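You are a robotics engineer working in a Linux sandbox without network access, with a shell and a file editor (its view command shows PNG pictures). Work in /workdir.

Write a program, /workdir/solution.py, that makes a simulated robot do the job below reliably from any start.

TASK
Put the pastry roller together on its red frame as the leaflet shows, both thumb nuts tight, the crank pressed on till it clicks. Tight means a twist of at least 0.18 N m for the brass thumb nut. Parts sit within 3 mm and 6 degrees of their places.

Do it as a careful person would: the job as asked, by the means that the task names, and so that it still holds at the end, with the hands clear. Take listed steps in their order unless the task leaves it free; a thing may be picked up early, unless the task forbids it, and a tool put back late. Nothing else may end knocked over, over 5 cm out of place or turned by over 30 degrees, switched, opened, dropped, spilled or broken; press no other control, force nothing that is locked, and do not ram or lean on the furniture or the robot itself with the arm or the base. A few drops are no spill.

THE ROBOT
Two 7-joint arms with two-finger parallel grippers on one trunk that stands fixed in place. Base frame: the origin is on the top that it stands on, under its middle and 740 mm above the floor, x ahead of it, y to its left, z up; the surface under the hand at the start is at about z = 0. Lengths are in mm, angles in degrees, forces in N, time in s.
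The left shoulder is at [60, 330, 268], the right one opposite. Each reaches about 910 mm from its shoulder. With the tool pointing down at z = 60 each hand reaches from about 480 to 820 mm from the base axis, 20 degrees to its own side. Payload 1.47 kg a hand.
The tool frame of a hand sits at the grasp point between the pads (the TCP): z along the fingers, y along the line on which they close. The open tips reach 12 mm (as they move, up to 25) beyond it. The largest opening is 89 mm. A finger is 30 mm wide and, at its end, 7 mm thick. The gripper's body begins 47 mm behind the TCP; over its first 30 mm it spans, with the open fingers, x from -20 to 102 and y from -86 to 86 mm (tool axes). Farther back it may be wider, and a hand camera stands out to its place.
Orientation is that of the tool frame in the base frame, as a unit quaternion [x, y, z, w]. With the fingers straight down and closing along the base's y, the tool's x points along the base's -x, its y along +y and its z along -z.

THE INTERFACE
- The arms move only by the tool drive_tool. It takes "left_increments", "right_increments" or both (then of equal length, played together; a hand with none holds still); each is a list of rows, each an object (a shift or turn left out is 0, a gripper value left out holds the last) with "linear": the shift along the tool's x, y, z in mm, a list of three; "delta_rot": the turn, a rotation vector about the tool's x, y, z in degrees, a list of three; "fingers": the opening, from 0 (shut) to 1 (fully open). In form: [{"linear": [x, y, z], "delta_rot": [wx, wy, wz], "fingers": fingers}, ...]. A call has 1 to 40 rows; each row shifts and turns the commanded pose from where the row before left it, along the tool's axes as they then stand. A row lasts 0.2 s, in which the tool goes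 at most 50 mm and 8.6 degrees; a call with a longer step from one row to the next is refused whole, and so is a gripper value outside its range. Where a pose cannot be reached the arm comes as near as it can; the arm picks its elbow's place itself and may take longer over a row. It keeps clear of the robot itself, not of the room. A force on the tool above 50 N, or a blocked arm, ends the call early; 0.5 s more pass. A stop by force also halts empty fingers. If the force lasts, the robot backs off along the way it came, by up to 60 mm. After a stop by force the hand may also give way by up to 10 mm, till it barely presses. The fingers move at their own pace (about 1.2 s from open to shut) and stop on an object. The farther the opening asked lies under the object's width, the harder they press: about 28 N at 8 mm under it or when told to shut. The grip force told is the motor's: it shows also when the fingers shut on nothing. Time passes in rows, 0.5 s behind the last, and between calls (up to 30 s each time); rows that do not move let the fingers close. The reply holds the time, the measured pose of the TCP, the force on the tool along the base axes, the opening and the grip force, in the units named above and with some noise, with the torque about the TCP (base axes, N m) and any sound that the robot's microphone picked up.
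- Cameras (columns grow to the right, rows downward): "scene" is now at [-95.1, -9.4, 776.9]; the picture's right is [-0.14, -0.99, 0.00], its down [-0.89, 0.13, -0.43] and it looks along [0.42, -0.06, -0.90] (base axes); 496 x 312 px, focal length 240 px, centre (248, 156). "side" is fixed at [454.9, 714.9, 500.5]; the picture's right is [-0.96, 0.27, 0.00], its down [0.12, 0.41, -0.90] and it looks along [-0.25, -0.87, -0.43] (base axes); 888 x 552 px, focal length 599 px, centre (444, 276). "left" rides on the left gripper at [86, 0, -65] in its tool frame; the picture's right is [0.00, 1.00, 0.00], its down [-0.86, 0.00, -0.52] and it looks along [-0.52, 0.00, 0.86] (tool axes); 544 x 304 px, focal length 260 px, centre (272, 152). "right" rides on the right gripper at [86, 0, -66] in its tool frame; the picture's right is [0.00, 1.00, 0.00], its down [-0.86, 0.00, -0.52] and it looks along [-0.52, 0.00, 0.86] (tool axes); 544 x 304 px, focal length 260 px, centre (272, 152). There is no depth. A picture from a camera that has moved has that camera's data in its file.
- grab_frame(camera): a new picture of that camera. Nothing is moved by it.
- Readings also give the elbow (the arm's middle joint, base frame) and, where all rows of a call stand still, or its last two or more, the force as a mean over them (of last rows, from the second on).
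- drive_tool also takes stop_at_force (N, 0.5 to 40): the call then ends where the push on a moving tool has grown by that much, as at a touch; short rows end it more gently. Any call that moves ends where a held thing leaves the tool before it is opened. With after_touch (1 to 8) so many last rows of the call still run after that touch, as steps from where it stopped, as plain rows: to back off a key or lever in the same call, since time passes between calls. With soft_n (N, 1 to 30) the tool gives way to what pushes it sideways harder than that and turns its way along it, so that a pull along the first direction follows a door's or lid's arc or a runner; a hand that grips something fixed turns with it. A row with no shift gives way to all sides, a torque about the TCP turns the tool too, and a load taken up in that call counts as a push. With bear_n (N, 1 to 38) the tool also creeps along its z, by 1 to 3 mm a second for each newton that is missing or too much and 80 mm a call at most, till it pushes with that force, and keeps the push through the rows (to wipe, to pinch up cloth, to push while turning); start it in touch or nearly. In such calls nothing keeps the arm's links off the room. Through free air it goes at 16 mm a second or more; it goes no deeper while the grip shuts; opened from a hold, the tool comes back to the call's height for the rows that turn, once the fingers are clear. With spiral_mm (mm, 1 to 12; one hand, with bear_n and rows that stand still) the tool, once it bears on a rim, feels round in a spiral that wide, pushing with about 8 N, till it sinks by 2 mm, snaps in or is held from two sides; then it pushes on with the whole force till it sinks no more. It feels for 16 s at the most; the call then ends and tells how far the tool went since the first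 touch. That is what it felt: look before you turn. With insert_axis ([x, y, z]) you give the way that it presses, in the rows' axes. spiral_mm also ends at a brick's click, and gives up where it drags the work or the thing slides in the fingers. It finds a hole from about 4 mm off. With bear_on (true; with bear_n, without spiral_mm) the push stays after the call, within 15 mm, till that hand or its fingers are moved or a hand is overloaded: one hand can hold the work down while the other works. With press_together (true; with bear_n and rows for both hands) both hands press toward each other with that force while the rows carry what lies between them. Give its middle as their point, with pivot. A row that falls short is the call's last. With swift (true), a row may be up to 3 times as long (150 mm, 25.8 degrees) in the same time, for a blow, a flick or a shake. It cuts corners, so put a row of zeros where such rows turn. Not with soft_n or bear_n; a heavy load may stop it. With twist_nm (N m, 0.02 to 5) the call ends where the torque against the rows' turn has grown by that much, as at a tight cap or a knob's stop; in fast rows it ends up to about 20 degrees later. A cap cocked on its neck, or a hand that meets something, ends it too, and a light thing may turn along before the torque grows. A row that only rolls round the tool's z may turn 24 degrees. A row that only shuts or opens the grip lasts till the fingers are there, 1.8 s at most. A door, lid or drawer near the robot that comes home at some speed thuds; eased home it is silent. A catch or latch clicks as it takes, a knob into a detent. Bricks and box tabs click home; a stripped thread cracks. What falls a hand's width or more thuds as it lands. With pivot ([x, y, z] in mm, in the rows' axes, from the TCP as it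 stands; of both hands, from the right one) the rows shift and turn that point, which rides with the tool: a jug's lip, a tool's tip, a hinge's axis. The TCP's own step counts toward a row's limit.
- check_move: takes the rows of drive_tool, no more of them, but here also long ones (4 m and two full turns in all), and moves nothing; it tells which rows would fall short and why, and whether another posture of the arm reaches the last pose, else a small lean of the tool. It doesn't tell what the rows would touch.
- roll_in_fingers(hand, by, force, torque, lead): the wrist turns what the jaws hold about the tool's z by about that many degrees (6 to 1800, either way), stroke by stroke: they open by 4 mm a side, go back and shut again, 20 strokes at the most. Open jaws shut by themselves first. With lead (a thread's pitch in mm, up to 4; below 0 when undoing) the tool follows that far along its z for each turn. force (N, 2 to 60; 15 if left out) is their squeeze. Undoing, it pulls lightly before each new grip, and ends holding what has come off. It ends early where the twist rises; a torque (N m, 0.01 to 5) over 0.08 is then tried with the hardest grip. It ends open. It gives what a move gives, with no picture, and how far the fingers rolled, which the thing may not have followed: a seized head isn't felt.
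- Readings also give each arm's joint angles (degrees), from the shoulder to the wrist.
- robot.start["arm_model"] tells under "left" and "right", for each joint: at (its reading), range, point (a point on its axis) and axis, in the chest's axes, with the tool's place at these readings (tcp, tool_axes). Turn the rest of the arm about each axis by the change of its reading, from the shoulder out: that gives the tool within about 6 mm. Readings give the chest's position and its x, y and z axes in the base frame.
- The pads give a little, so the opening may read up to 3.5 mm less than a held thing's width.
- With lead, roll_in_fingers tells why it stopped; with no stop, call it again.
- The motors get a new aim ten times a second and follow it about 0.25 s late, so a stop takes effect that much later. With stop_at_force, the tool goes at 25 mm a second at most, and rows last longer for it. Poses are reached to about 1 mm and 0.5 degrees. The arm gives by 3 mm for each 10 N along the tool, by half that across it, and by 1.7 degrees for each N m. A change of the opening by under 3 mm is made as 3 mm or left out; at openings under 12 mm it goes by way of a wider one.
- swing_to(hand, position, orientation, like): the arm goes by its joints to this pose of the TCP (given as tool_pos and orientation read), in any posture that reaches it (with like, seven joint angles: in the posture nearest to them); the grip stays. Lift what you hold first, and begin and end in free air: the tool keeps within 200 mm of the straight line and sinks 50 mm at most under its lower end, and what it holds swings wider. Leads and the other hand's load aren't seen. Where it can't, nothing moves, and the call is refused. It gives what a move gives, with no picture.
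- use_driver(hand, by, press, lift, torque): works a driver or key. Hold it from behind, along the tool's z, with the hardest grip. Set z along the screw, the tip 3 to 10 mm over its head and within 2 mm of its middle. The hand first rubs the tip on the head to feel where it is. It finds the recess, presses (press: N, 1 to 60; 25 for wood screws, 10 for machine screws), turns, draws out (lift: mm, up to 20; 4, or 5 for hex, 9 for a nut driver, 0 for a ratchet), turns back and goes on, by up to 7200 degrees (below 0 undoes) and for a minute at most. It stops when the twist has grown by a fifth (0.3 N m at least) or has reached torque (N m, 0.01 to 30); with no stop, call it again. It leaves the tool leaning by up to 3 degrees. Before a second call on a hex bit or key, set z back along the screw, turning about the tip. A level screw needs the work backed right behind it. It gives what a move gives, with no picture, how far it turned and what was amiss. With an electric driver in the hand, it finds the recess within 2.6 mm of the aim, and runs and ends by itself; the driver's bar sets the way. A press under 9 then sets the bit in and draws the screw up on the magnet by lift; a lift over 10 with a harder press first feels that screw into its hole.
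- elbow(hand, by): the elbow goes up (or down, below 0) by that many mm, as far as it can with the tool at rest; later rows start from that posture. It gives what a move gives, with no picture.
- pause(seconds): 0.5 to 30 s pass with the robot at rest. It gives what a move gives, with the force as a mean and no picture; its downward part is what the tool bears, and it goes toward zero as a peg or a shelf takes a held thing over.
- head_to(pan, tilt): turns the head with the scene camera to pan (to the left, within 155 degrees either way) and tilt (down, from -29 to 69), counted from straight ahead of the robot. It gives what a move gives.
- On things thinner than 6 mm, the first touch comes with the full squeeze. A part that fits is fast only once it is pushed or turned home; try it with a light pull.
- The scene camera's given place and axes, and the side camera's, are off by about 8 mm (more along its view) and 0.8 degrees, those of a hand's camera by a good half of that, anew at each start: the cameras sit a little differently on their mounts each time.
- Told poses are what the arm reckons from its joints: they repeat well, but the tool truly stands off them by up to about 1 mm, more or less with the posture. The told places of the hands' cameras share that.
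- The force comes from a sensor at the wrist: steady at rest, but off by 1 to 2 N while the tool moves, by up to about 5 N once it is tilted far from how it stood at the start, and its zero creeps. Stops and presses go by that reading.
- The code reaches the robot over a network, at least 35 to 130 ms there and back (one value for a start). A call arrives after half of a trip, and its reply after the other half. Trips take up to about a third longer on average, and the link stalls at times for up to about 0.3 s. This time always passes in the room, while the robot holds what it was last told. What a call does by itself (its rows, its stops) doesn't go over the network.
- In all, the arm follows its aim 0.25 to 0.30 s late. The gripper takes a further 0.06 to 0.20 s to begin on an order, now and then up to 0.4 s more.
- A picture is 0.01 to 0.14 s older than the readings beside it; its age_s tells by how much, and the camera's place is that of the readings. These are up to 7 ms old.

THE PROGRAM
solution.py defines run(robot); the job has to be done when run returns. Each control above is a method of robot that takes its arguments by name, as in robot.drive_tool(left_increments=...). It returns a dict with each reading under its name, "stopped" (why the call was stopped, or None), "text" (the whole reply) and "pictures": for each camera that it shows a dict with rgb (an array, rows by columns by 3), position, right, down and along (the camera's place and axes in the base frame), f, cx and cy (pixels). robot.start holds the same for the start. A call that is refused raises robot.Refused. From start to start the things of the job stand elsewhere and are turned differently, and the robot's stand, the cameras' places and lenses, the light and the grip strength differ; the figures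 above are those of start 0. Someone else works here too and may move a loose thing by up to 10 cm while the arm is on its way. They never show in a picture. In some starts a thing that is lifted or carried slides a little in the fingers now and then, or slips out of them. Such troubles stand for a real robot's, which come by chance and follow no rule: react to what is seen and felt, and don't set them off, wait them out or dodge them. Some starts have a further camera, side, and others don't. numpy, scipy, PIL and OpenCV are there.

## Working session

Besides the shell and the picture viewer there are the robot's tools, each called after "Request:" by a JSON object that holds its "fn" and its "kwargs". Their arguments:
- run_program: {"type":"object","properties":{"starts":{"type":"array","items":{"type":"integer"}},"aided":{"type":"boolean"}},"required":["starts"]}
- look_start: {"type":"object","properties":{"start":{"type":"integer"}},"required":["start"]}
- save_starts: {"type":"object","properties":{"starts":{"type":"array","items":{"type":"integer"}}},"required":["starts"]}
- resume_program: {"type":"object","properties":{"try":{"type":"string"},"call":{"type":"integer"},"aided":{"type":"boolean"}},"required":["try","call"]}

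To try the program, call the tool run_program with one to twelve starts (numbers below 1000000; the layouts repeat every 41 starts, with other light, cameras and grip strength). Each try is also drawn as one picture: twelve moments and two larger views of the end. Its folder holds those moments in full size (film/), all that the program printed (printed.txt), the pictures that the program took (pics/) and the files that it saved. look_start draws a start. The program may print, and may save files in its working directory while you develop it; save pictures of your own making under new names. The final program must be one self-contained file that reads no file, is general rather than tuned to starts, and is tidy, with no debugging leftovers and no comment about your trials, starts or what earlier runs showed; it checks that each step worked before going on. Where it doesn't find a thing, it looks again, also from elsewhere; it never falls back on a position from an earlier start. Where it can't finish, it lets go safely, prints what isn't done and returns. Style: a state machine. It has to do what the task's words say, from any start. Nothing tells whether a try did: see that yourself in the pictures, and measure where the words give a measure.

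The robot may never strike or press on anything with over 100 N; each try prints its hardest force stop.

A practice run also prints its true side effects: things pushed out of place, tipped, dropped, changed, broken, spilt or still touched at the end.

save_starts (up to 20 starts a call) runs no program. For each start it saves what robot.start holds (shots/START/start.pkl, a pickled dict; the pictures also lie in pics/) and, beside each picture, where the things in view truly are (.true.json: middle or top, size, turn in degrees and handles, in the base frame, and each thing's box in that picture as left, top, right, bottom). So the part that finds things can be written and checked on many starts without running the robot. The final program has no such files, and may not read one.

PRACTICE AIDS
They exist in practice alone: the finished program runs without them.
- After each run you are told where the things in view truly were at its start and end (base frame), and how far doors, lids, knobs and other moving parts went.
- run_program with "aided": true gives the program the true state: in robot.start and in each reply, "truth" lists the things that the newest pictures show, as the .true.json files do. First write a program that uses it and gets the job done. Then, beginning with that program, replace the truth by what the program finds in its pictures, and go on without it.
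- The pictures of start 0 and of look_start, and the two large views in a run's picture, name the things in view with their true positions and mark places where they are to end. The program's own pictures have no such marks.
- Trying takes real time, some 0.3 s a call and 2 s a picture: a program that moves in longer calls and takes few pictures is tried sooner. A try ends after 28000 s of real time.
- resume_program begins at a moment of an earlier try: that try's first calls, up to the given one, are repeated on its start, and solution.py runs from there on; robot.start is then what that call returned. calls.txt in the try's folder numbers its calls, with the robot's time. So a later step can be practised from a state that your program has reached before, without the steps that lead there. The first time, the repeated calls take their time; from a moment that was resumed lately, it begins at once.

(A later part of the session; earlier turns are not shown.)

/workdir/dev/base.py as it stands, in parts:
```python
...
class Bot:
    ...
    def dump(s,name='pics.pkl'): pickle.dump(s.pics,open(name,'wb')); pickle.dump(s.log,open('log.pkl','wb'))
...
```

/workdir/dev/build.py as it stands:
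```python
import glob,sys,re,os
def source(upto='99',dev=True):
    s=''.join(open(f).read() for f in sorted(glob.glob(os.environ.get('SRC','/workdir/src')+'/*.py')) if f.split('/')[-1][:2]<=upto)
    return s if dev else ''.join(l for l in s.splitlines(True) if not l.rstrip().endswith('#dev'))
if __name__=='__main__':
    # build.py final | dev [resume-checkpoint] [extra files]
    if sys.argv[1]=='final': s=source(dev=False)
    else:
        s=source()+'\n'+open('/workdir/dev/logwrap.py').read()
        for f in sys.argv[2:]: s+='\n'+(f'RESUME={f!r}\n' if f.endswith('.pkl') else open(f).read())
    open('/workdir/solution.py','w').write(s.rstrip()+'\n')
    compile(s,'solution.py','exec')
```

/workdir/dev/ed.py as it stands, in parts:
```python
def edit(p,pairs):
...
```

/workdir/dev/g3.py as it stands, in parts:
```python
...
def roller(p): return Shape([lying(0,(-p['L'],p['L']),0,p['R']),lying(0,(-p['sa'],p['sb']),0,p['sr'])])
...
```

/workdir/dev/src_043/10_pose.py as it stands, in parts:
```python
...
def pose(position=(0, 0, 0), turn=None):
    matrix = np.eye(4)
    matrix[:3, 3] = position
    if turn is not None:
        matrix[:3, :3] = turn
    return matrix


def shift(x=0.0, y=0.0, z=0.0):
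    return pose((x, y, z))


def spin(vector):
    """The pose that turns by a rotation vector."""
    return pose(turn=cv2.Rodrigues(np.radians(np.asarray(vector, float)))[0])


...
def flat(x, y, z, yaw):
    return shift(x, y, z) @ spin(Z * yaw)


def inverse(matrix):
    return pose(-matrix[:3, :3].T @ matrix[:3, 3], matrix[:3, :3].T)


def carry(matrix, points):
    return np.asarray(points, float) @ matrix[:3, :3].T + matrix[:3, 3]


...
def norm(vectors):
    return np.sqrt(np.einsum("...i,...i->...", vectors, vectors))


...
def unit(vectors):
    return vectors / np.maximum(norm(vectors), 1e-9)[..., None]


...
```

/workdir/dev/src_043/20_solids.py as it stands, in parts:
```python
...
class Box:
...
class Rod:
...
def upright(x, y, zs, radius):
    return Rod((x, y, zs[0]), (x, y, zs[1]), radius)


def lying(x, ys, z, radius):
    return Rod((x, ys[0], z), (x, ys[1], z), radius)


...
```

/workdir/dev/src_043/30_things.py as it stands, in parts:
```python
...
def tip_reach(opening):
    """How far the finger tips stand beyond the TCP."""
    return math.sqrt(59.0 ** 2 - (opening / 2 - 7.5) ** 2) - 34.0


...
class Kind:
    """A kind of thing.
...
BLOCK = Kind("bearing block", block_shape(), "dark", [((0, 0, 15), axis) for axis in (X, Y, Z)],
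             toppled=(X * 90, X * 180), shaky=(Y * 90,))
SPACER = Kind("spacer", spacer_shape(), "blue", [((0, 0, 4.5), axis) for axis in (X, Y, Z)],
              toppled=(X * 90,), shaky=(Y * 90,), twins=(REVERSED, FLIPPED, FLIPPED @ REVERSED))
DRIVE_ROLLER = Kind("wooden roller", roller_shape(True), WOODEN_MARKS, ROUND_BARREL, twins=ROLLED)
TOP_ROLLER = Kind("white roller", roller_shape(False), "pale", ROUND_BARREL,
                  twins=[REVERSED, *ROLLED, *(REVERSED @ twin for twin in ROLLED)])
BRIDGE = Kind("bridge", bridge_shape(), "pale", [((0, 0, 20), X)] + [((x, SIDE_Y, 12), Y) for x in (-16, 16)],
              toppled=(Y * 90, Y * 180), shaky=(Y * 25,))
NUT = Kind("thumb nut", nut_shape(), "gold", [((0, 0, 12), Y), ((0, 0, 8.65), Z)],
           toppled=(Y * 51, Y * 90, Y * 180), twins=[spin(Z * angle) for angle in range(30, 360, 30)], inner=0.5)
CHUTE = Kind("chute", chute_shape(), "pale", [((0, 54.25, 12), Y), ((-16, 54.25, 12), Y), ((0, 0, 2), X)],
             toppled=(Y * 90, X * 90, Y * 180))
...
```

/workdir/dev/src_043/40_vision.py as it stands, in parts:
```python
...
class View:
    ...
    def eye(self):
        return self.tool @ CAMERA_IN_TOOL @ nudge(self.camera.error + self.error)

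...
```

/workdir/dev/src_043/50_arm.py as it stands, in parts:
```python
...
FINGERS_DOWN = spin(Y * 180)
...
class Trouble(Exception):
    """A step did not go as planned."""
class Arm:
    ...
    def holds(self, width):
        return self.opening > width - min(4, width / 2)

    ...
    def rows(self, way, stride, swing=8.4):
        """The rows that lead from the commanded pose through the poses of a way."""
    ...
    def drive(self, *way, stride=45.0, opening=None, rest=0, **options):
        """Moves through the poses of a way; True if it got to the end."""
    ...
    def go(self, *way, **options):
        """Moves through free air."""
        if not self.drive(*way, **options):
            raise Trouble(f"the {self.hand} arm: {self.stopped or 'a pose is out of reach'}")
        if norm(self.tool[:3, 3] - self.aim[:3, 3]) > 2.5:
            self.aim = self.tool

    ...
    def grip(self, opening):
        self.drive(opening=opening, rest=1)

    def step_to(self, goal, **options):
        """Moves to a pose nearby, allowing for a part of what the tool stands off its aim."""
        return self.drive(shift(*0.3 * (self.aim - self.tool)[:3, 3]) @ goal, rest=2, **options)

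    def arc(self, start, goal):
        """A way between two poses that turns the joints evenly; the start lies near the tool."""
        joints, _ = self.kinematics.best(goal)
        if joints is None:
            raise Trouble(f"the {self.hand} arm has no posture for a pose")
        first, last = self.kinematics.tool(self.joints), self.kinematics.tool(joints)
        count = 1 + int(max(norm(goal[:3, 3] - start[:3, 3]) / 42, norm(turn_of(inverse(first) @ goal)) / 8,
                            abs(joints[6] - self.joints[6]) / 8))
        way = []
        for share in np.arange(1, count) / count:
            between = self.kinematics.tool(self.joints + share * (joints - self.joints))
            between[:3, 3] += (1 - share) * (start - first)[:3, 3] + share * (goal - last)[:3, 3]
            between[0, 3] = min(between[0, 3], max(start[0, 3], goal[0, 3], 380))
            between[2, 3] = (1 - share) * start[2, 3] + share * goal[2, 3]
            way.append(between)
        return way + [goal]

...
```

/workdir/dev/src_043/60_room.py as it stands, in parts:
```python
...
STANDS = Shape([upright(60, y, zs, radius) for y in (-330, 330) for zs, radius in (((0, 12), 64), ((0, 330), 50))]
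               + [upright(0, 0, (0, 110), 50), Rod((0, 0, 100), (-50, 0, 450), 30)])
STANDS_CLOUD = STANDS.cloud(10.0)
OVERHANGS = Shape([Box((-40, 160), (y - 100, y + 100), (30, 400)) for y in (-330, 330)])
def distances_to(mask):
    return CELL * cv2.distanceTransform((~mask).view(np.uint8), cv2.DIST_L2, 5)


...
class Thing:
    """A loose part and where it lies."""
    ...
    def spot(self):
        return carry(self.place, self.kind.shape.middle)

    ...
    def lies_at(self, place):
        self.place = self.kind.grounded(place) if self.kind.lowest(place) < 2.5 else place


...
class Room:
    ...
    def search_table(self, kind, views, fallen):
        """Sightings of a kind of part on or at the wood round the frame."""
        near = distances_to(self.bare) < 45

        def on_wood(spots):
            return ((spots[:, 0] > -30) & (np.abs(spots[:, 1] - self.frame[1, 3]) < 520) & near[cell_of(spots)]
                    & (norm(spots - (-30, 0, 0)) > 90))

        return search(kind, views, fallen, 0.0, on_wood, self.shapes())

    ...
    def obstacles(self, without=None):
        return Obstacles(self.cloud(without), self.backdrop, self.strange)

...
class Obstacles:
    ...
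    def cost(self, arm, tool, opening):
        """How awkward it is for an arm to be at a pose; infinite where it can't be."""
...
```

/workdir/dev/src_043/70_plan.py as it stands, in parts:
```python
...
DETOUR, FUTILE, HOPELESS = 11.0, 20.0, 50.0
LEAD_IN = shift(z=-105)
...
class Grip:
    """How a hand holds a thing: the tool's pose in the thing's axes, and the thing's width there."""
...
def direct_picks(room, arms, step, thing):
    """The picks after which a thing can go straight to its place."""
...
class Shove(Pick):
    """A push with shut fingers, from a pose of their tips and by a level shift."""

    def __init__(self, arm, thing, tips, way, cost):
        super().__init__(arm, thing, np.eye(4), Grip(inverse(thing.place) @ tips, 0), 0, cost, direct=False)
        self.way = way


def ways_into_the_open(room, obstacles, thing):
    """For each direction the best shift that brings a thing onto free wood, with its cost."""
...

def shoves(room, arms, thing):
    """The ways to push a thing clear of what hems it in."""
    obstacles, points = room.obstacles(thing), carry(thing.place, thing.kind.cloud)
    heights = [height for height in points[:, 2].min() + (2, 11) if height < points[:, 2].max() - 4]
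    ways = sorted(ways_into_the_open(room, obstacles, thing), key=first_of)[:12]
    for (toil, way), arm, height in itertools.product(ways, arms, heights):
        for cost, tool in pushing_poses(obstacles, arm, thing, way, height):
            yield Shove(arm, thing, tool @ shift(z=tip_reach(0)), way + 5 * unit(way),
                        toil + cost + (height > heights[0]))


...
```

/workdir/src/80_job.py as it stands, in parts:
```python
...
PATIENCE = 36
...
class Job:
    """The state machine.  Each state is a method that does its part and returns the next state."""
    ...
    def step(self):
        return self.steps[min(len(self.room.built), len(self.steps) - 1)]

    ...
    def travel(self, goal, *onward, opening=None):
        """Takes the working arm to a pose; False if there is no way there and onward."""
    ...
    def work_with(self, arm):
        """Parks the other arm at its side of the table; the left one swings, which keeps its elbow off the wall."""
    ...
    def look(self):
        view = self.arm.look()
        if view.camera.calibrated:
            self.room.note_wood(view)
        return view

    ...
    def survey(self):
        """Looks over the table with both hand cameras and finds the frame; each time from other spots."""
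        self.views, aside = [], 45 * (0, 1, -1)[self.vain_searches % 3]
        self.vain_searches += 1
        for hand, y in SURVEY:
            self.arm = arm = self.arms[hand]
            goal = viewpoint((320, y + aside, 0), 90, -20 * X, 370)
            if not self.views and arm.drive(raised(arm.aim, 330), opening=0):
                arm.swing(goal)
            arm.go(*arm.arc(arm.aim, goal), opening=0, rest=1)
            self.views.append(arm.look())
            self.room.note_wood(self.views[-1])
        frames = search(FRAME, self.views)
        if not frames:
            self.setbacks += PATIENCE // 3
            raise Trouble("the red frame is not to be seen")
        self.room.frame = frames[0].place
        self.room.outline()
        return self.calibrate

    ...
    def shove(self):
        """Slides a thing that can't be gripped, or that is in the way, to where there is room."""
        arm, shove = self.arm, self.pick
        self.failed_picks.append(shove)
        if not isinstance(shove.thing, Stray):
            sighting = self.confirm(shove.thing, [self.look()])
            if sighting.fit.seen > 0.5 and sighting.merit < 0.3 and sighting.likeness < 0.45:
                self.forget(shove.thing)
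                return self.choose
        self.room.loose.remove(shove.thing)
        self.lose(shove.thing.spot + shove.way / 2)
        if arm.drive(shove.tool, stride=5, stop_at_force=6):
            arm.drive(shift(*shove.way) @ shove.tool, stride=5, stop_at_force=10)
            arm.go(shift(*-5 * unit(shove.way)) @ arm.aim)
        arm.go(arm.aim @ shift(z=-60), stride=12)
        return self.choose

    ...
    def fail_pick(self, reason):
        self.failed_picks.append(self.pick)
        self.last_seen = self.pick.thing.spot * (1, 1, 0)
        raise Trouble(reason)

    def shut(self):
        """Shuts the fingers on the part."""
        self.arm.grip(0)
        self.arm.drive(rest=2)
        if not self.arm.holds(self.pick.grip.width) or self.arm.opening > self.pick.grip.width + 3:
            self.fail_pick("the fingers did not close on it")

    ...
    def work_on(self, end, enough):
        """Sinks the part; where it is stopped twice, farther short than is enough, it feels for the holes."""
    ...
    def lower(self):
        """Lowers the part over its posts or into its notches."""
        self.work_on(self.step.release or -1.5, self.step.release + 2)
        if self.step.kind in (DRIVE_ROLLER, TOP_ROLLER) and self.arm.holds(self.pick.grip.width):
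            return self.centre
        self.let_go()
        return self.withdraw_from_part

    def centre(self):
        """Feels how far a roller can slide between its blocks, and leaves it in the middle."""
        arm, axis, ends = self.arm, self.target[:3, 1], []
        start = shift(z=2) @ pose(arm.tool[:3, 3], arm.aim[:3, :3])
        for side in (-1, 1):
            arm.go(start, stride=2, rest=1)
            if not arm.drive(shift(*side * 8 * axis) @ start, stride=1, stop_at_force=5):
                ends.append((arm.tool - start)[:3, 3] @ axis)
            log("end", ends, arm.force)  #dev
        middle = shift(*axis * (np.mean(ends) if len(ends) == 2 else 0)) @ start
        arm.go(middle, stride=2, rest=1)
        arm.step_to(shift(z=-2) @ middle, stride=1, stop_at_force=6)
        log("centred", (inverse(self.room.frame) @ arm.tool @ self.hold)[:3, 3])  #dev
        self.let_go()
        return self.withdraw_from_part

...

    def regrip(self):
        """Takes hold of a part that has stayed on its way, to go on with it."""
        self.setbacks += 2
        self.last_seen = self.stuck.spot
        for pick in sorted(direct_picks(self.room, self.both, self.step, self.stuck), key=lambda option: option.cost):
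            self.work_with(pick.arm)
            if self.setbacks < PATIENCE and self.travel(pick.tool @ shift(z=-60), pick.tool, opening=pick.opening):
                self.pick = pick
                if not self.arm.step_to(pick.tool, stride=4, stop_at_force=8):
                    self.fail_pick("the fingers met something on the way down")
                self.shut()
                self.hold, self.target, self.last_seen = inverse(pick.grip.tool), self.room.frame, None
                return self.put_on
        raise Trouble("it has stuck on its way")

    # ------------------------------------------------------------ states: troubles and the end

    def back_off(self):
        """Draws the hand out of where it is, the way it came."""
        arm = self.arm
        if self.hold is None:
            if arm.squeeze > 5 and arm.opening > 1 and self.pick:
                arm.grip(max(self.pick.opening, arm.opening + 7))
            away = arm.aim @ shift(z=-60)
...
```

```bash
cd /workdir; cat > dev/x_foot.py <<'E'
def choose(self):
    room=self.room; arm=self.arms['left']; self.work_with(arm); out=[]
    # drag trials
    def truth(name):
        rep=SPY._r.grab_frame(camera='scene'); return [(t['name'],t.get('middle') or t.get('top'),t.get('turn')) for t in rep['truth'] if name in t['name']]
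    for kind,key,force in ((SPACER,'spacer',3),(NUT,'nut',3),(BLOCK,'block',4),(CHUTE,'chute',4)):
      try:
        best=None
        for thing in room.lying(kind):
            ob=room.obstacles(thing); top=carry(thing.place,kind.cloud); 
            near=top[norm((top-thing.spot)[:,:2])<16]; z=near[:,2].max()
            for toil,way in sorted(ways_into_the_open(room,ob,thing),key=first_of)[:4]:
                for a in self.arms.values():
                    for yaw in range(0,360,30):
                        tool=flat(*thing.spot[:2],z,yaw)@FINGERS_DOWN@shift(z=-tip_reach(0))
                        c=toil+max(ob.cost(a,shift(*way*s)@tool,0) for s in (0,.5,1))
                        if best is None or c<best[0]: best=(c,a,tool,way,thing)
        c,a,tool,way,thing=best
        self.work_with(a); print('DRAG',key,c,way,truth(key))
        if not self.travel(tool@LEAD_IN,tool,opening=0): continue
        a.go(shift(z=10)@tool,rest=1)
        a.drive(shift(z=-5)@tool,stride=2,stop_at_force=force); print('touch',(a.tool-tool)[:3,3],a.force)
        a.drive(shift(*way)@pose(a.tool[:3,3],tool[:3,:3]),stride=5,bear_n=force); print('dragged',(a.tool-tool)[:3,3],a.force,a.stopped)
        a.aim=pose(a.tool[:3,3],tool[:3,:3]); a.go(shift(z=80)@a.aim,stride=12); a.look(); print('AFTER',truth(key))
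        thing.lies_at(shift(*way)@thing.place)
      except Exception: _tb.print_exc(file=_sys.stdout)
    # probes
    self.work_with(arm)
    for yaw0 in (0,90,180,270):
        home=flat(200,60,230,yaw0)@FINGERS_DOWN
        if not self.travel(home,opening=0): continue
        for az in (0,30,60,90,-30,-60):
            for lean in (0,20,40):
              for yaw in (yaw0,):
                radial=spin(Z*az)[:3,0]; hinge=np.cross(Z,radial)
                tools=[shift(*radial*r+(3+lean/4)*Z)@spin(hinge*lean)@spin(Z*(az+yaw))@FINGERS_DOWN@shift(z=-tip_reach(0)) for r in (150,130,115,100,90,82,75,70,65,60,55,50)]
                if arm.kinematics.best(tools[4])[0] is None: print('no posture',az,lean,yaw); continue
                way=arm.arc(arm.aim,shift(z=100)@tools[0])[::2]+[shift(z=100)@tools[0]]
                n=len(arm.rows(way,400.,90.)); rows=arm.rows(way+tools,400.,90.)
                txt=SPY._r.check_move(left_increments=rows[:40])['text']
                print('PROBE',az,lean,yaw,'first',n+1,txt.replace('\n',' ')[:400]); out.append((az,lean,yaw,n,tools,txt))
    _pickle.dump(out,open('probes.pkl','wb'))
    return self.withdraw
Job.choose=choose
E
python3 dev/build.py dev dev/x_foot.py; python3 - <<'E'
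import json,glob
print(open(sorted(glob.glob('/workdir/shots/16/pics/*scene.true.json'))[0]).read()[:600])
E
```

```text
{"time_s": 0.0, "things": [{"name": "bearing block", "centre": [325.0, 241.0, 15.0], "size": [15.0, 55.0, 30.0], "yaw": 5.0, "tilt": 0, "foot_top_z": [0.0, 30.0], "box": [162, 151, 178, 164]}, {"name": "bearing block", "centre": [274.0, 177.0, 15.0], "size": [15.0, 55.0, 30.0], "yaw": -108.0, "tilt": 0, "foot_top_z": [0.0, 30.0], "box": [189, 152, 196, 169]}, {"name": "roller spacer", "centre": [463.0, 20.0, 5.0], "size": [15.0, 55.0, 9.0], "yaw": -108.0, "tilt": 0, "foot_top_z": [0.0, 9.0], "box": [202, 93, 209, 107]}, {"name": "bearing block", "centre": [133.0, 228.0, 15.0], "size": [15.0, 5
```

```bash
cd /workdir; sed -i "s|rep=SPY._r.grab_frame(camera='scene'); return .*|rep=SPY._r.grab_frame(camera=self.arm.hand); return [(t['centre'],t['yaw'],t['tilt']) for t in rep['truth'] if name in t['name']]|; s|self.work_with(a); print('DRAG',key,c,way,truth(key))|self.work_with(a); print('DRAG',key,c,way,thing.spot,yaw_of(thing.place),yaw_of(tool))|" dev/x_foot.py; python3 dev/build.py dev dev/x_foot.py
```

```text
(no output)
```

Request:
{"fn": "run_program", "kwargs": {"starts": [16], "aided": true}}

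```text
start 16: the program ran to its end; ended at 3402 s after 1614 calls; force stops 0; side effects: none; picture: runs/044_start16/film.png
truly, at the start (base frame, mm): bearing block middle [325.0, 241.0, 15.0], turned 5.0 degrees; bearing block middle [274.0, 177.0, 15.0], turned -108.0 degrees; roller spacer middle [463.0, 20.0, 5.0], turned -108.0 degrees; bearing block middle [133.0, 228.0, 15.0], turned 100.0 degrees; bearing block middle [208.0, -47.0, 15.0], turned -23.0 degrees; roller spacer middle [141.0, 182.0, 5.0], turned 108.0 degrees; wooden drive roller middle [360.0, -215.0, 18.0], turned -74.0 degrees; white top roller middle [348.0, -310.0, 18.0], turned -87.0 degrees; roller bridge middle [409.0, 108.0, 12.0], turned -178.0 degrees; feed chute middle [189.0, -337.0, 9.0], turned 75.0 degrees; brass thumb nut middle [431.0, 308.0, 9.0], turned -69.0 degrees; brass thumb nut middle [395.0, 227.0, 9.0], turned -76.0 degrees; roller crank middle [397.0, -392.0, 10.0], turned -5.0 degrees; pastry roller leaflet middle [618.0, -43.0, 133.0], turned -90.0 degrees
truly, at the end (base frame, mm): bearing block middle [325.0, 241.0, 15.0], turned 5.0 degrees; bearing block middle [280.0, 183.0, 7.0], turned -103.0 degrees; roller spacer middle [459.0, -37.0, 5.0], turned -82.0 degrees; bearing block middle [133.0, 228.0, 15.0], turned 100.0 degrees; bearing block middle [208.0, -47.0, 15.0], turned -23.0 degrees; roller spacer middle [141.0, 182.0, 5.0], turned 108.0 degrees; wooden drive roller middle [360.0, -215.0, 18.0], turned -74.0 degrees; white top roller middle [348.0, -310.0, 18.0], turned -87.0 degrees; roller bridge middle [409.0, 108.0, 12.0], turned -178.0 degrees; feed chute middle [189.0, -337.0, 9.0], turned 75.0 degrees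; brass thumb nut middle [431.0, 308.0, 9.0], turned -69.0 degrees; brass thumb nut middle [424.0, 227.0, 9.0], turned -78.0 degrees; roller crank middle [397.0, -392.0, 10.0], turned -5.0 degrees; blue tiffin lid middle [325.0, -688.0, 14.0], turned 0.0 degrees; stamp spring middle [390.0, 612.0, 11.0], turned -90.0 degrees; stamp spring middle [390.0, 540.0, 11.0], turned -90.0 degrees
Not done: chute
Not done: crank
clock 3401.6 real 6266 cpu 533
```

```bash
cd /workdir; cp dev/final_043.py solution.py; grep -vE "sighting|travel" runs/044_start16/out.txt | cut -c1-260 | head -120; grep -c "== choose" runs/044_start16/out.txt
```

```text
[0] t=0 == survey (lower left bearing block)
[15] t=21 == calibrate (lower left bearing block)
  [43] frame [340.14 -60.22   0.  ] 0.1 0.84 [-2.94  0.06 -6.35  0.62  0.03 -0.04] [ 4.48  0.79 -3.19  0.34 -0.06  0.02]
[43] t=62 == choose (lower left bearing block)
DRAG spacer 1.6008812098806269 [-20.   -34.64   0.  ] [462.96  19.74   4.5 ] 162.06297037318822 -150.0
  [52] TEXT stopped in row 8 (left hand): the force on the tool changed by as much as was asked; the commanded pose now lies on the row's line, as far along as the tool got
touch [ 0.34  0.86 -0.32] [0.3 0.4 0.5]
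dragged [-19.86 -34.44  -0.42] [-0.6  0.6  3.6] None
AFTER [([448.0, -10.0, 5.0], -108.0, 0), ([141.0, 182.0, 5.0], 108.0, 0)]
DRAG nut 1.6155127183957172 [40.  0.  0.] [394.6  226.91   8.65] -53.99999999970844 149.99999999999997
  [62] TEXT right hand out of reach, approached as far as the arm can: row 1
  [64] TEXT stopped in row 7 (right hand): the force on the tool changed by as much as was asked; the commanded pose now lies on the row's line, as far along as the tool got
touch [-0.4   0.19  1.48] [ 0.  -0.9  1.1]
dragged [40.2   0.39  1.58] [-0.6 -1.   3.3] None
AFTER [([431.0, 308.0, 9.0], -69.0, 0), ([424.0, 227.0, 9.0], -76.0, 0)]
DRAG block 1.605047544311196 [-34.64 -20.     0.  ] [273.34 176.75  15.  ] -19.43995973001092 89.99999999999999
  [71] TEXT stopped in row 7 (right hand): the force on the tool changed by as much as was asked; the commanded pose now lies on the row's line, as far along as the tool got
touch [-0.44  0.55  0.68] [ 0.4 -0.2 -0.2]
dragged [-33.44 -19.05   0.58] [1.4 0.4 3.2] None
AFTER [([325.0, 241.0, 15.0], 5.0, 0), ([242.0, 157.0, 15.0], -108.0, 0), ([133.0, 228.0, 15.0], 100.0, 0), ([208.0, -47.0, 15.0], -23.0, 0)]
DRAG chute 197.76599727808392 [  0. 170.   0.] [ 188.69 -338.      9.  ] 164.929276901423 -90.00000000000001
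  [81] TEXT left hand out of reach, approached as far as the arm can: row 1
PROBE 0 0 0 first 4 left hand would fall short: row 6, 7, 8, 9, 10, 11, 12, 13, 14, 15 (row 6: the arm would meet the robot's body; short by 13.0 mm and 0.0 degrees; no clear posture reaches the last pose from here)
PROBE 0 20 0 first 4 left hand would fall short: row 12, 13, 14, 15 (row 12: the arm would meet the robot's body; short by 8.0 mm and 0.0 degrees; no clear posture reaches the last pose from here)
PROBE 0 40 0 first 5 left hand would fall short: row 15, 16 (row 15: the arm would meet the robot's body; short by 6.0 mm and 0.0 degrees; no clear posture reaches the last pose from here)
PROBE 30 0 0 first 6 left hand would fall short: row 8, 9, 10, 11, 12, 13, 14, 15, 16, 17 (row 8: the arm would meet the robot's body; short by 16.0 mm and 0.0 degrees; no clear posture reaches the last pose from here)
PROBE 30 20 0 first 5 left hand would fall short: row 12, 13, 14, 15, 16 (row 12: the arm would meet the robot's body; short by 4.0 mm and 0.0 degrees; no clear posture reaches the last pose from here)
PROBE 30 40 0 first 6 left hand would fall short: row 16, 17 (row 16: the arm would meet the robot's body; short by 6.0 mm and 0.0 degrees; no clear posture reaches the last pose from here)
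PROBE 60 0 0 first 8 left hand would fall short: row 10, 11, 12, 13, 14, 15, 16, 17, 18, 19 (row 10: the arm would meet the robot's body; short by 17.0 mm and 0.0 degrees; no clear posture reaches the last pose from here)
lower left bearing block: the left arm has no posture for a pose
[81] t=185 == recover (lower left bearing block)
[82] t=189 == choose (lower left bearing block)
DRAG spacer 1.6000449438379143 [10.35 38.64  0.  ] [442.96 -14.9    4.5 ] 162.06297037318822 -150.0
  [86] TEXT stopped in row 8 (left hand): the force on the tool changed by as much as was asked; the commanded pose now lies on the row's line, as far along as the tool got
touch [ 0.54 -1.4  -0.52] [-0.1  0.3  0.5]
dragged [10.44 36.3  -0.42] [ 0.6 -0.5  2.3] None
AFTER [([457.0, 24.0, 5.0], -108.0, 0), ([141.0, 182.0, 5.0], 108.0, 0)]
DRAG nut 1.613319322958387 [40.  0.  0.] [434.6  226.91   8.65] -53.99999999970844 -90.00000000000001
  [93] TEXT stopped in row 6 (left hand): the force on the tool changed by as much as was asked; the commanded pose now lies on the row's line, as far along as the tool got
touch [-0.4  -0.01  0.38] [0.3 0.1 0.3]
dragged [40.3   0.59 -7.82] [ 0.3  0.5 -0.2] None
AFTER [([431.0, 308.0, 9.0], -69.0, 0), ([424.0, 227.0, 9.0], -78.0, 0)]
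DRAG block 1.6002447138647202 [40.  0.  0.] [238.7  156.75  15.  ] -19.43995973001092 180.0
  [103] TEXT stopped in row 7 (right hand): the force on the tool changed by as much as was asked; the commanded pose now lies on the row's line, as far along as the tool got
touch [0.5  0.65 0.48] [0.4 0.  0.7]
dragged [40.5   1.15  0.88] [-0.5  0.7  3.6] None
AFTER [([325.0, 241.0, 15.0], 5.0, 0), ([279.0, 157.0, 15.0], -108.0, 0), ([133.0, 228.0, 15.0], 100.0, 0), ([208.0, -47.0, 15.0], -23.0, 0)]
DRAG chute 197.76599727808392 [  0. 170.   0.] [ 188.69 -338.      9.  ] 164.929276901423 -90.00000000000001
  [113] TEXT left hand out of reach, approached as far as the arm can: row 1
PROBE 0 0 0 first 4 left hand would fall short: row 6, 7, 8, 9, 10, 11, 12, 13, 14, 15 (row 6: the arm would meet the robot's body; short by 12.0 mm and 0.0 degrees; no clear posture reaches the last pose from here)
PROBE 0 20 0 first 4 left hand would fall short: row 12, 13, 14, 15 (row 12: the arm would meet the robot's body; short by 8.0 mm and 0.0 degrees; no clear posture reaches the last pose from here)
PROBE 0 40 0 first 5 left hand would fall short: row 15, 16 (row 15: the arm would meet the robot's body; short by 7.0 mm and 0.0 degrees; no clear posture reaches the last pose from here)
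PROBE 30 0 0 first 6 left hand would fall short: row 8, 9, 10, 11, 12, 13, 14, 15, 16, 17 (row 8: the arm would meet the robot's body; short by 16.0 mm and 0.0 degrees; no clear posture reaches the last pose from here)
PROBE 30 20 0 first 5 left hand would fall short: row 12, 13, 14, 15, 16 (row 12: the arm would meet the robot's body; short by 3.0 mm and 0.0 degrees; no clear posture reaches the last pose from here)
PROBE 30 40 0 first 6 left hand would fall short: row 16, 17 (row 16: the arm would meet the robot's body; short by 7.0 mm and 0.0 degrees; no clear posture reaches the last pose from here)
PROBE 60 0 0 first 8 left hand would fall short: row 10, 11, 12, 13, 14, 15, 16, 17, 18, 19 (row 10: the arm would meet the robot's body; short by 16.0 mm and 0.0 degrees; no clear posture reaches the last pose from here)
lower left bearing block: the left arm has no posture for a pose
[113] t=270 == recover (lower left bearing block)
[114] t=274 == choose (lower left bearing block)
DRAG spacer 1.6000449438379143 [-10.35 -38.64   0.  ] [453.31  23.73   4.5 ] 162.06297037318822 -150.0
  [118] TEXT stopped in row 8 (left hand): the force on the tool changed by as much as was asked; the commanded pose now lies on the row's line, as far along as the tool got
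touch [-0.21 -1.53 -0.32] [0.2 0.6 0.4]
dragged [-10.31 -39.23  -0.42] [1.2 1.4 2.2] None
AFTER [([448.0, -11.0, 5.0], -107.0, 0), ([141.0, 182.0, 5.0], 108.0, 0)]
DRAG nut 1.6020268005279235 [ 0. 40.  0.] [474.6  226.91   8.65] -53.99999999970844 -120.00000000000001
touch [-1.5  -0.71 -6.02] [0.5 1.  0.1]
dragged [ -2.7   39.19 -17.02] [ 0.5  1.2 -0.1] None
AFTER [([431.0, 308.0, 9.0], -69.0, 0), ([424.0, 227.0, 9.0], -78.0, 0)]
DRAG block 1.6002447138647202 [-40.   0.   0.] [278.7  156.75  15.  ] -19.43995973001092 180.0
  [135] TEXT stopped in row 7 (right hand): the force on the tool changed by as much as was asked; the commanded pose now lies on the row's line, as far along as the tool got
touch [-0.6  -0.55  0.58] [ 0.4 -0.1  0.8]
dragged [-39.9   -0.25   0.58] [ 1.4 -0.1  4.1] None
AFTER [([325.0, 241.0, 15.0], 5.0, 0), ([241.0, 158.0, 15.0], -108.0, 0), ([133.0, 228.0, 15.0], 100.0, 0), ([208.0, -47.0, 15.0], -23.0, 0)]
DRAG chute 197.76599727808392 [  0. 170.   0.] [ 188.69 -338.      9.  ] 164.929276901423 -90.00000000000001
  [145] TEXT left hand out of reach, approached as far as the arm can: row 1
PROBE 0 0 0 first 4 left hand would fall short: row 6, 7, 8, 9, 10, 11, 12, 13, 14, 15 (row 6: the arm would meet the robot's body; short by 14.0 mm and 0.0 degrees; no clear posture reaches the last pose from here)
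PROBE 0 20 0 first 4 left hand would fall short: row 12, 13, 14, 15 (row 12: the arm would meet the robot's body; short by 8.0 mm and 0.0 degrees; no clear posture reaches the last pose from here)
PROBE 0 40 0 first 5 left hand would fall short: row 15, 16 (row 15: the arm would meet the robot's body; short by 6.0 mm and 0.0 degrees; no clear posture reaches the last pose from here)
PROBE 30 0 0 first 6 left hand would fall short: row 8, 9, 10, 11, 12, 13, 14, 15, 16, 17 (row 8: the arm would meet the robot's body; short by 16.0 mm and 0.0 degrees; no clear posture reaches the last pose from here)
PROBE 30 20 0 first 5 left hand would fall short: row 12, 13, 14, 15, 16 (row 12: the arm would meet the robot's body; short by 3.0 mm and 0.0 degrees; no clear posture reaches the last pose from here)
PROBE 30 40 0 first 6 left hand would fall short: row 16, 17 (row 16: the arm would meet the robot's body; short by 6.0 mm and 0.0 degrees; no clear posture reaches the last pose from here)
PROBE 60 0 0 first 8 left hand would fall short: row 10, 11, 12, 13, 14, 15, 16, 17, 18, 19 (row 10: the arm would meet the robot's body; short by 16.0 mm and 0.0 degrees; no clear posture reaches the last pose from here)
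lower left bearing block: the left arm has no posture for a pose
[145] t=351 == recover (lower left bearing block)
[146] t=355 == choose (lower left bearing block)
DRAG spacer 1.6000449438379143 [10.35 38.64  0.  ] [442.96 -14.9    4.5 ] 162.06297037318822 -150.0
  [150] TEXT stopped in row 8 (left hand): the force on the tool changed by as much as was asked; the commanded pose now lies on the row's line, as far along as the tool got
touch [ 0.04 -0.9  -0.42] [0.4 1.  0.5]
dragged [10.74 37.1  -0.42] [ 0.3 -0.6  3.8] None
AFTER [([458.0, 21.0, 5.0], -107.0, 0), ([141.0, 182.0, 5.0], 108.0, 0)]
DRAG nut 1.6018194831551793 [-10.35 -38.64   0.  ] [474.6  266.91   8.65] -53.99999999970844 59.99999999999997
touch [-0.4   0.39 -6.52] [ 0.3  0.9 -0.3]
dragged [-11.3  -37.21 -17.42] [0.6 2.3 2.7] None
AFTER [([431.0, 308.0, 9.0], -69.0, 0), ([424.0, 227.0, 9.0], -78.0, 0)]
DRAG block 1.6002447138647202 [40.  0.  0.] [238.7  156.75  15.  ] -19.43995973001092 180.0
  [168] TEXT stopped in row 8 (right hand): the force on the tool changed by as much as was asked; the commanded pose now lies on the row's line, as far along as the tool got
touch [-0.6   0.05  0.88] [-0.1 -0.1  0.9]
dragged [39.6  -0.35  0.58] [-0.8 -0.6  3.4] None
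AFTER [([325.0, 241.0, 15.0], 5.0, 0), ([273.0, 159.0, 15.0], -108.0, 0), ([133.0, 228.0, 15.0], 100.0, 0), ([208.0, -47.0, 15.0], -23.0, 0)]
DRAG chute 197.76599727808392 [  0. 170.   0.] [ 188.69 -338.      9.  ] 164.929276901423 -90.00000000000001
  [178] TEXT left hand out of reach, approached as far as the arm can: row 1
PROBE 0 0 0 first 4 left hand would fall short: row 6, 7, 8, 9, 10, 11, 12, 13, 14, 15 (row 6: the arm would meet the robot's body; short by 13.0 mm and 0.0 degrees; no clear posture reaches the last pose from here)
PROBE 0 20 0 first 4 left hand would fall short: row 12, 13, 14, 15 (row 12: the arm would meet the robot's body; short by 7.0 mm and 0.0 degrees; no clear posture reaches the last pose from here)
PROBE 0 40 0 first 5 left hand would fall short: row 15, 16 (row 15: the arm would meet the robot's body; short by 6.0 mm and 0.0 degrees; no clear posture reaches the last pose from here)
PROBE 30 0 0 first 6 left hand would fall short: row 8, 9, 10, 11, 12, 13, 14, 15, 16, 17 (row 8: the arm would meet the robot's body; short by 16.0 mm and 0.0 degrees; no clear posture reaches the last pose from here)
PROBE 30 20 0 first 5 left hand would fall short: row 12, 13, 14, 15, 16 (row 12: the arm would meet the robot's body; short by 3.0 mm and 0.0 degrees; no clear posture reaches the last pose from here)
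PROBE 30 40 0 first 6 left hand would fall short: row 16, 17 (row 16: the arm would meet the robot's body; short by 6.0 mm and 0.0 degrees; no clear posture reaches the last pose from here)
PROBE 60 0 0 first 8 left hand would fall short: row 10, 11, 12, 13, 14, 15, 16, 17, 18, 19 (row 10: the arm would meet the robot's body; short by 16.0 mm and 0.0 degrees; no clear posture reaches the last pose from here)
lower left bearing block: the left arm has no posture for a pose
[178] t=441 == recover (lower left bearing block)
[179] t=445 == choose (lower left bearing block)
DRAG spacer 1.6000449438379143 [-10.35 -38.64   0.  ] [453.31  23.73   4.5 ] 162.06297037318822 -150.0
  [183] TEXT stopped in row 7 (left hand): the force on the tool changed by as much as was asked; the commanded pose now lies on the row's line, as far along as the tool got
touch [-0.51 -0.83 -0.32] [0.6 0.9 0.2]
dragged [ -9.41 -39.23  -0.32] [0.3 1.8 2.6] None
AFTER [([450.0, -14.0, 5.0], -108.0, 0), ([141.0, 182.0, 5.0], 108.0, 0)]
DRAG nut 1.6018194831551793 [10.35 38.64  0.  ] [464.25 228.27   8.65] -53.99999999970844 59.99999999999997
touch [ 0.45 -0.07 -4.52] [ 0.   0.9 -0.2]
dragged [ 11.75  38.23 -15.02] [-0.1  1.   0.1] None
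AFTER [([431.0, 308.0, 9.0], -69.0, 0), ([424.0, 227.0, 9.0], -78.0, 0)]
36
```

```bash
cd /workdir; grep -h "^clock" runs/042_start*/out.txt | tr '\n' ';'; python3 - <<'E'
exec(open('/workdir/dev/ed.py').read())
edit('60_room.py',[
("""               + [upright(0, 0, (0, 110), 50), Rod((0, 0, 100), (-50, 0, 450), 30)])
""","""               + [upright(0, 0, (0, 46), 48), upright(0, 0, (40, 95), 40), Box((-100, 74), (-27, 27), (90, 113)),
                  Rod((0, 0, 100), (-50, 0, 450), 30)])
"""),
("""        near = distances_to(self.bare) < 45
""","""        near, like_trunk = distances_to(self.bare) < 45, kind.marks[0][0] in ("dark", "pale")
"""),
("""(norm(spots - (-30, 0, 0)) > 90))""","""(norm(spots - (-30, 0, 0)) > (90 if like_trunk else 70)))"""),
])
edit('70_plan.py',[
('''    """A push with shut fingers, from a pose of their tips and by a level shift."""

    def __init__(self, arm, thing, tips, way, cost):
        super().__init__(arm, thing, np.eye(4), Grip(inverse(thing.place) @ tips, 0), 0, cost, direct=False)
        self.way = way
''','''    """A level shift of a thing by shut fingers, which push it from behind or bear on its top."""

    def __init__(self, arm, thing, tool, way, cost, on_top=False):
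        tips = inverse(thing.place) @ tool @ shift(z=tip_reach(0))
        super().__init__(arm, thing, np.eye(4), Grip(tips, 0), 0, cost, direct=False)
        self.way, self.on_top = way, on_top
'''),
('''def shoves(room, arms, thing):
    """The ways to push a thing clear of what hems it in."""
''','''def dragging_poses(obstacles, arm, thing):
    """The easiest poses of a shut hand just over a thing's top: at its middle and where it has most room."""
    points = carry(thing.place, thing.kind.cloud)
    top = points[points[:, 2] > points[:, 2].max() - 1.5]
    roomy = top[np.argmax([norm(obstacles.points - point).min() for point in top])]
    corners = np.array(list(itertools.product((-15, 15), (-7.5, 7.5), [tip_reach(0)])))
    leans = [0 * Z] + [lean * spin(Z * slope)[:3, 0] for lean in (20, 35) for slope in range(0, 360, 30)]
    for aim in (thing.spot, roomy + 0.2 * (thing.spot - roomy)):
        spot, found = top[np.argmin(norm(top - aim))], []
        for lean, yaw in itertools.product(leans, range(0, 360, 30)):
            turn = spin(lean) @ spin(Z * yaw) @ FINGERS_DOWN
            tips = carry(turn, corners)
            tool = shift(*spot + 4 * Z - tips[tips[:, 2] < tips[:, 2].min() + 1].mean(0)) @ turn
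            if np.sum(tips[:, 2] < tips[:, 2].min() + 1) > 1:
                found.append((obstacles.cost(arm, shift(z=-4) @ tool, 0) + norm(lean) / 12, tool))
        yield from (option for option in sorted(found, key=first_of)[:4] if option[0] < HOPELESS)


def shoves(room, arms, thing):
    """The ways to push or drag a thing clear of what hems it in."""
'''),
('''            yield Shove(arm, thing, tool @ shift(z=tip_reach(0)), way + 5 * unit(way),
                        toil + cost + (height > heights[0]))
''','''            yield Shove(arm, thing, tool, way + 5 * unit(way), toil + cost + (height > heights[0]))
    for arm in arms if ways and thing.kind not in ROLLERS else ():
        for (cost, tool), (toil, way) in itertools.product(dragging_poses(obstacles, arm, thing), ways):
            onward = max(obstacles.cost(arm, shift(*way * share - 4 * Z) @ tool, 0) for share in (0.15, 0.4, 0.7, 1))
            if onward < HOPELESS:
                yield Shove(arm, thing, tool, way, toil + max(cost, onward) + DETOUR, on_top=True)
'''),
])
edit('30_things.py',[
("""BRIDGE = Kind(""","""ROLLERS = (DRIVE_ROLLER, TOP_ROLLER)
BRIDGE = Kind("""),
])
edit('50_arm.py',[
('''    def arc(self, start, goal):
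''','''    def bear(self, *way, along, force, **options):
        """Presses in a direction of the base frame while it stands or follows a way."""
        self.drive(*way, bear_n=force, insert_axis=(along @ self.aim[:3, :3]).tolist(), **options)
        self.aim = pose(self.tool[:3, 3], self.aim[:3, :3])

    def arc(self, start, goal):
'''),
])
edit('80_job.py',[
('''        if arm.drive(shove.tool, stride=5, stop_at_force=6):
            arm.drive(shift(*shove.way) @ shove.tool, stride=5, stop_at_force=10)
''','''        free = arm.drive(shove.tool, stride=5, stop_at_force=6)
        if free and shove.on_top:
            arm.drive(shift(z=-12) @ shove.tool, stride=2, stop_at_force=3)
            arm.bear(shift(*shove.way) @ arm.aim, along=-Z, force=4, stride=5)
            arm.go(shift(z=8) @ arm.aim)
        elif free:
            arm.drive(shift(*shove.way) @ shove.tool, stride=5, stop_at_force=10)
'''),
('''        arm = self.arm
        axis = -self.step.back @ (inverse(self.target) @ arm.aim)[:3, :3]
        arm.drive(rest=8, bear_n=force, insert_axis=axis.tolist(), **options)
        arm.aim = pose(arm.tool[:3, 3], arm.aim[:3, :3])
''','''        self.arm.bear(along=-self.target[:3, :3] @ self.step.back, force=force, rest=8, **options)
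'''),
('''        """Lowers the part over its posts or into its notches."""
        self.work_on(self.step.release or -1.5, self.step.release + 2)
        if self.step.kind in (DRIVE_ROLLER, TOP_ROLLER) and self.arm.holds(self.pick.grip.width):
            return self.centre
''','''        """Lowers the part over its posts or into its notches; the fingers must not open while they lie on a roller."""
        release = self.step.release
        self.work_on(release or -1.5, release + 2)
        if self.step.kind in ROLLERS and self.arm.holds(self.pick.grip.width):
            return self.centre
        if release and self.arm.stopped:
            self.arm.go(shift(z=3) @ self.arm.aim, stride=3, rest=1)
'''),
("""self.arm, self.target[:3, 1], []""","""self.arm, self.room.frame[:3, 1], []"""),
("""        log("centred", (inverse(self.room.frame) @ arm.tool @ self.hold)[:3, 3])  #dev
""","""        log("centred", (inverse(self.room.frame) @ arm.tool @ inverse(self.pick.grip.tool))[:3, 3])  #dev
"""),
(('''    def regrip(self):''','''    # ------------------------------------------------------------ states: troubles and the end'''),
'''    def take_hold(self, step, thing):
        """Grips the part of a step where it is on the frame; False if no hand can."""
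        for pick in sorted(direct_picks(self.room, self.both, step, thing), key=lambda option: option.cost):
            self.work_with(pick.arm)
            if self.setbacks < PATIENCE and self.travel(pick.tool @ shift(z=-60), pick.tool, opening=pick.opening):
                self.pick = pick
                if not self.arm.step_to(pick.tool, stride=4, stop_at_force=8):
                    self.fail_pick("the fingers met something on the way down")
                self.shut()
                return True
        return False

    def regrip(self):
        """Goes on with a part that has stayed on its way, or centres the roller on whose end a spacer may lie."""
        self.setbacks += 2
        self.last_seen = self.stuck.spot
        if self.take_hold(self.step, self.stuck):
            self.hold, self.target, self.last_seen = inverse(self.pick.grip.tool), self.room.frame, None
            return self.put_on
        below = next(step for step in self.steps if step.kind is DRIVE_ROLLER)
        if self.step.kind is SPACER and self.take_hold(below, Thing(below.kind, self.room.frame @ below.place)):
            return self.centre
        raise Trouble("it has stuck on its way")

'''),
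])
E
cat dev/ed.py; grep -n "def take_hold" -A32 src/80_job.py; grep -h -B3 -A6 " feel " runs/04[012]_start*/out.txt | grep -E "TEXT|feel|sink|==" | cut -c1-230 | head -50
```

```text
clock 1213.7 real 2559 cpu 115;clock 1192.0 real 2417 cpu 87;clock 1043.0 real 2163 cpu 79;clock 1114.8 real 2382 cpu 68;clock 1043.0 real 2166 cpu 85;clock 1104.2 real 2275 cpu 85;clock 1196.6 real 2344 cpu 87;clock 1105.0 real 2252 cpu 89;clock 1275.6 real 2564 cpu 106;clock 1203.9 real 2458 cpu 93;clock 1037.3 real 2250 cpu 80;clock 1042.0 real 2227 cpu 74;def edit(p,pairs):
    p='/workdir/src/'+p; s=open(p).read()
    for a,b in pairs:
        if isinstance(a,tuple):
            i=s.index(a[0]); j=s.index(a[1],i) if a[1] else len(s); s=s[:i]+b+s[j:]
        else:
            assert s.count(a)==1,(a,s.count(a)); s=s.replace(a,b)
    open(p,'w').write(s)
648:    def take_hold(self, step, thing):
649-        """Grips the part of a step where it is on the frame; False if no hand can."""
650-        for pick in sorted(direct_picks(self.room, self.both, step, thing), key=lambda option: option.cost):
651-            self.work_with(pick.arm)
652-            if self.setbacks < PATIENCE and self.travel(pick.tool @ shift(z=-60), pick.tool, opening=pick.opening):
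653-                self.pick = pick
654-                if not self.arm.step_to(pick.tool, stride=4, stop_at_force=8):
655-                    self.fail_pick("the fingers met something on the way down")
656-                self.shut()
657-                return True
658-        return False
659-
660-    def regrip(self):
661-        """Goes on with a part that has stayed on its way, or centres the roller on whose end a spacer may lie."""
662-        self.setbacks += 2
663-        self.last_seen = self.stuck.spot
664-        if self.take_hold(self.step, self.stuck):
665-            self.hold, self.target, self.last_seen = inverse(self.pick.grip.tool), self.room.frame, None
666-            return self.put_on
667-        below = next(step for step in self.steps if step.kind is DRIVE_ROLLER)
668-        if self.step.kind is SPACER and self.take_hold(below, Thing(below.kind, self.room.frame @ below.place)):
669-            return self.centre
670-        raise Trouble("it has stuck on its way")
671-
672-    # ------------------------------------------------------------ states: troubles and the end
673-
674-    def back_off(self):
675-        """Draws the hand out of where it is, the way it came."""
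676-        arm = self.arm
677-        if self.hold is None:
678-            if arm.squeeze > 5 and arm.opening > 1 and self.pick:
679-                arm.grip(max(self.pick.opening, arm.opening + 7))
680-            away = arm.aim @ shift(z=-60)
  [191] TEXT stopped in row 6 (left hand): the force on the tool changed by as much as was asked; the commanded pose now lies on the row's line, as far along as the tool got
  [191] sink 75.64 [ 0.69 -1.04] [-0.8  0.2 -0.1] [ 0.09 -0.01  0.01] False
  [192] TEXT the left tool went since the first touch: [-0.9, 1.1, -65.8]
  [192] feel 9.87 [ -0.9   0.8 -65.8] None
[194] t=301 == withdraw_from_part (right spacer)
[196] t=304 == inspect (right spacer)
[197] t=304 == choose (upper left bearing block)
  [250] sink 65.83 [ 0.76 -0.53] [-0.6 -0.3 -1. ] [0.1  0.01 0.01] False
  [251] TEXT the left tool went since the first touch: [-1.0, 0.8, 0.1]
  [251] TEXT stopped in row 8 (left hand): it sank and bears again, or is held from two sides; the commanded pose is now the measured one
  [251] feel -0.16 [ -1.2   1.3 -66. ] stopped in row 8 (left hand): it sank and bears again, or is held from two sides; the commanded pose is now the measured one
  [252] sink -0.26 [ 0.1 -0.1] [-0.2 -0.5  1.7] [ 0.08 -0.06  0.  ] True
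[254] t=391 == withdraw_from_part (upper right bearing block)
[256] t=393 == inspect (upper right bearing block)
[257] t=393 == choose (white roller)
  [96] sink 92.19 [1.16 0.41] [ 0.2  0.1 -0.2] [-0.03  0.04 -0.01] False
  [97] TEXT the right tool went since the first touch: [-1.3, -0.3, -0.4]
  [97] TEXT stopped in row 8 (right hand): the force on the tool passed its limit at 50 N (the readings are from after the stop); the commanded pose is now the measured one
  [97] feel 17.19 [ -1.5  -0.3 -75.1] stopped in row 8 (right hand): the force on the tool passed its limit at 50 N (the readings are from after the stop); the commanded pose is now the measured one
[99] t=189 == withdraw_from_part (lower right bearing block)
[101] t=192 == inspect (lower right bearing block)
[102] t=192 == choose (wooden roller)
  [174] sink 62.0 [0.53 0.48] [ 0.1 -0.1  0.2] [-0.01  0.02  0.  ] False
  [175] TEXT the right tool went since the first touch: [-0.9, -1.0, 0.1]
  [175] TEXT stopped in row 8 (right hand): it sank and bears again, or is held from two sides; the commanded pose is now the measured one
  [175] feel 11.51 [ -0.9  -1.1 -50.5] stopped in row 8 (right hand): it sank and bears again, or is held from two sides; the commanded pose is now the measured one
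[177] t=310 == withdraw_from_part (left spacer)
[179] t=313 == inspect (left spacer)
[180] t=313 == choose (right spacer)
  [64] TEXT stopped in row 14 (right hand): the force on the tool changed by as much as was asked; the commanded pose now lies on the row's line, as far along as the tool got
  [64] sink 89.19 [0.36 0.18] [-1.  -0.5  0. ] [-0.02 -0.07 -0.01] False
  [65] TEXT the right tool went since the first touch: [-0.2, -0.8, -71.4]
  [65] feel 17.93 [ -0.5  -0.6 -71.3] None
[67] t=124 == withdraw_from_part (lower left bearing block)
[69] t=127 == inspect (lower left bearing block)
[70] t=127 == choose (lower right bearing block)
  [354] sink 38.72 [-0.4   0.64] [-0.8 -0.9  0.4] [ 0.04 -0.06  0.  ] False
  [355] TEXT the right tool went since the first touch: [0.6, -2.9, -38.4]
  [355] TEXT stopped in row 8 (right hand): it sank and bears again, or is held from two sides; the commanded pose is now the measured one
  [355] feel 0.62 [  0.6  -2.8 -38.1] stopped in row 8 (right hand): it sank and bears again, or is held from two sides; the commanded pose is now the measured one
  [356] TEXT stopped in row 4 (right hand): the force on the tool changed by as much as was asked; the commanded pose now lies on the row's line, as far along as the tool got
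  [356] sink 0.62 [ 0.  -0.1] [-0.1 -0.6  0.1] [ 0.23 -0.08  0.02] False
[358] t=545 == withdraw_from_part (bridge)
[360] t=549 == inspect (bridge)
[361] t=549 == choose (left thumb nut)
  [418] sink 13.75 [1.58 0.21] [-0.1 -1.  -0.2] [ 0.11 -0.01  0.01] False
  [419] TEXT the right tool went since the first touch: [-2.5, -0.4, -6.4]
  [419] TEXT stopped in row 8 (right hand): it sank and bears again, or is held from two sides; the commanded pose is now the measured one
  [419] feel 7.43 [-2.2 -0.5 -6.3] stopped in row 8 (right hand): it sank and bears again, or is held from two sides; the commanded pose is now the measured one
  [420] TEXT stopped in row 3 (right hand): the force on the tool changed by as much as was asked; the commanded pose now lies on the row's line, as far along as the tool got
```

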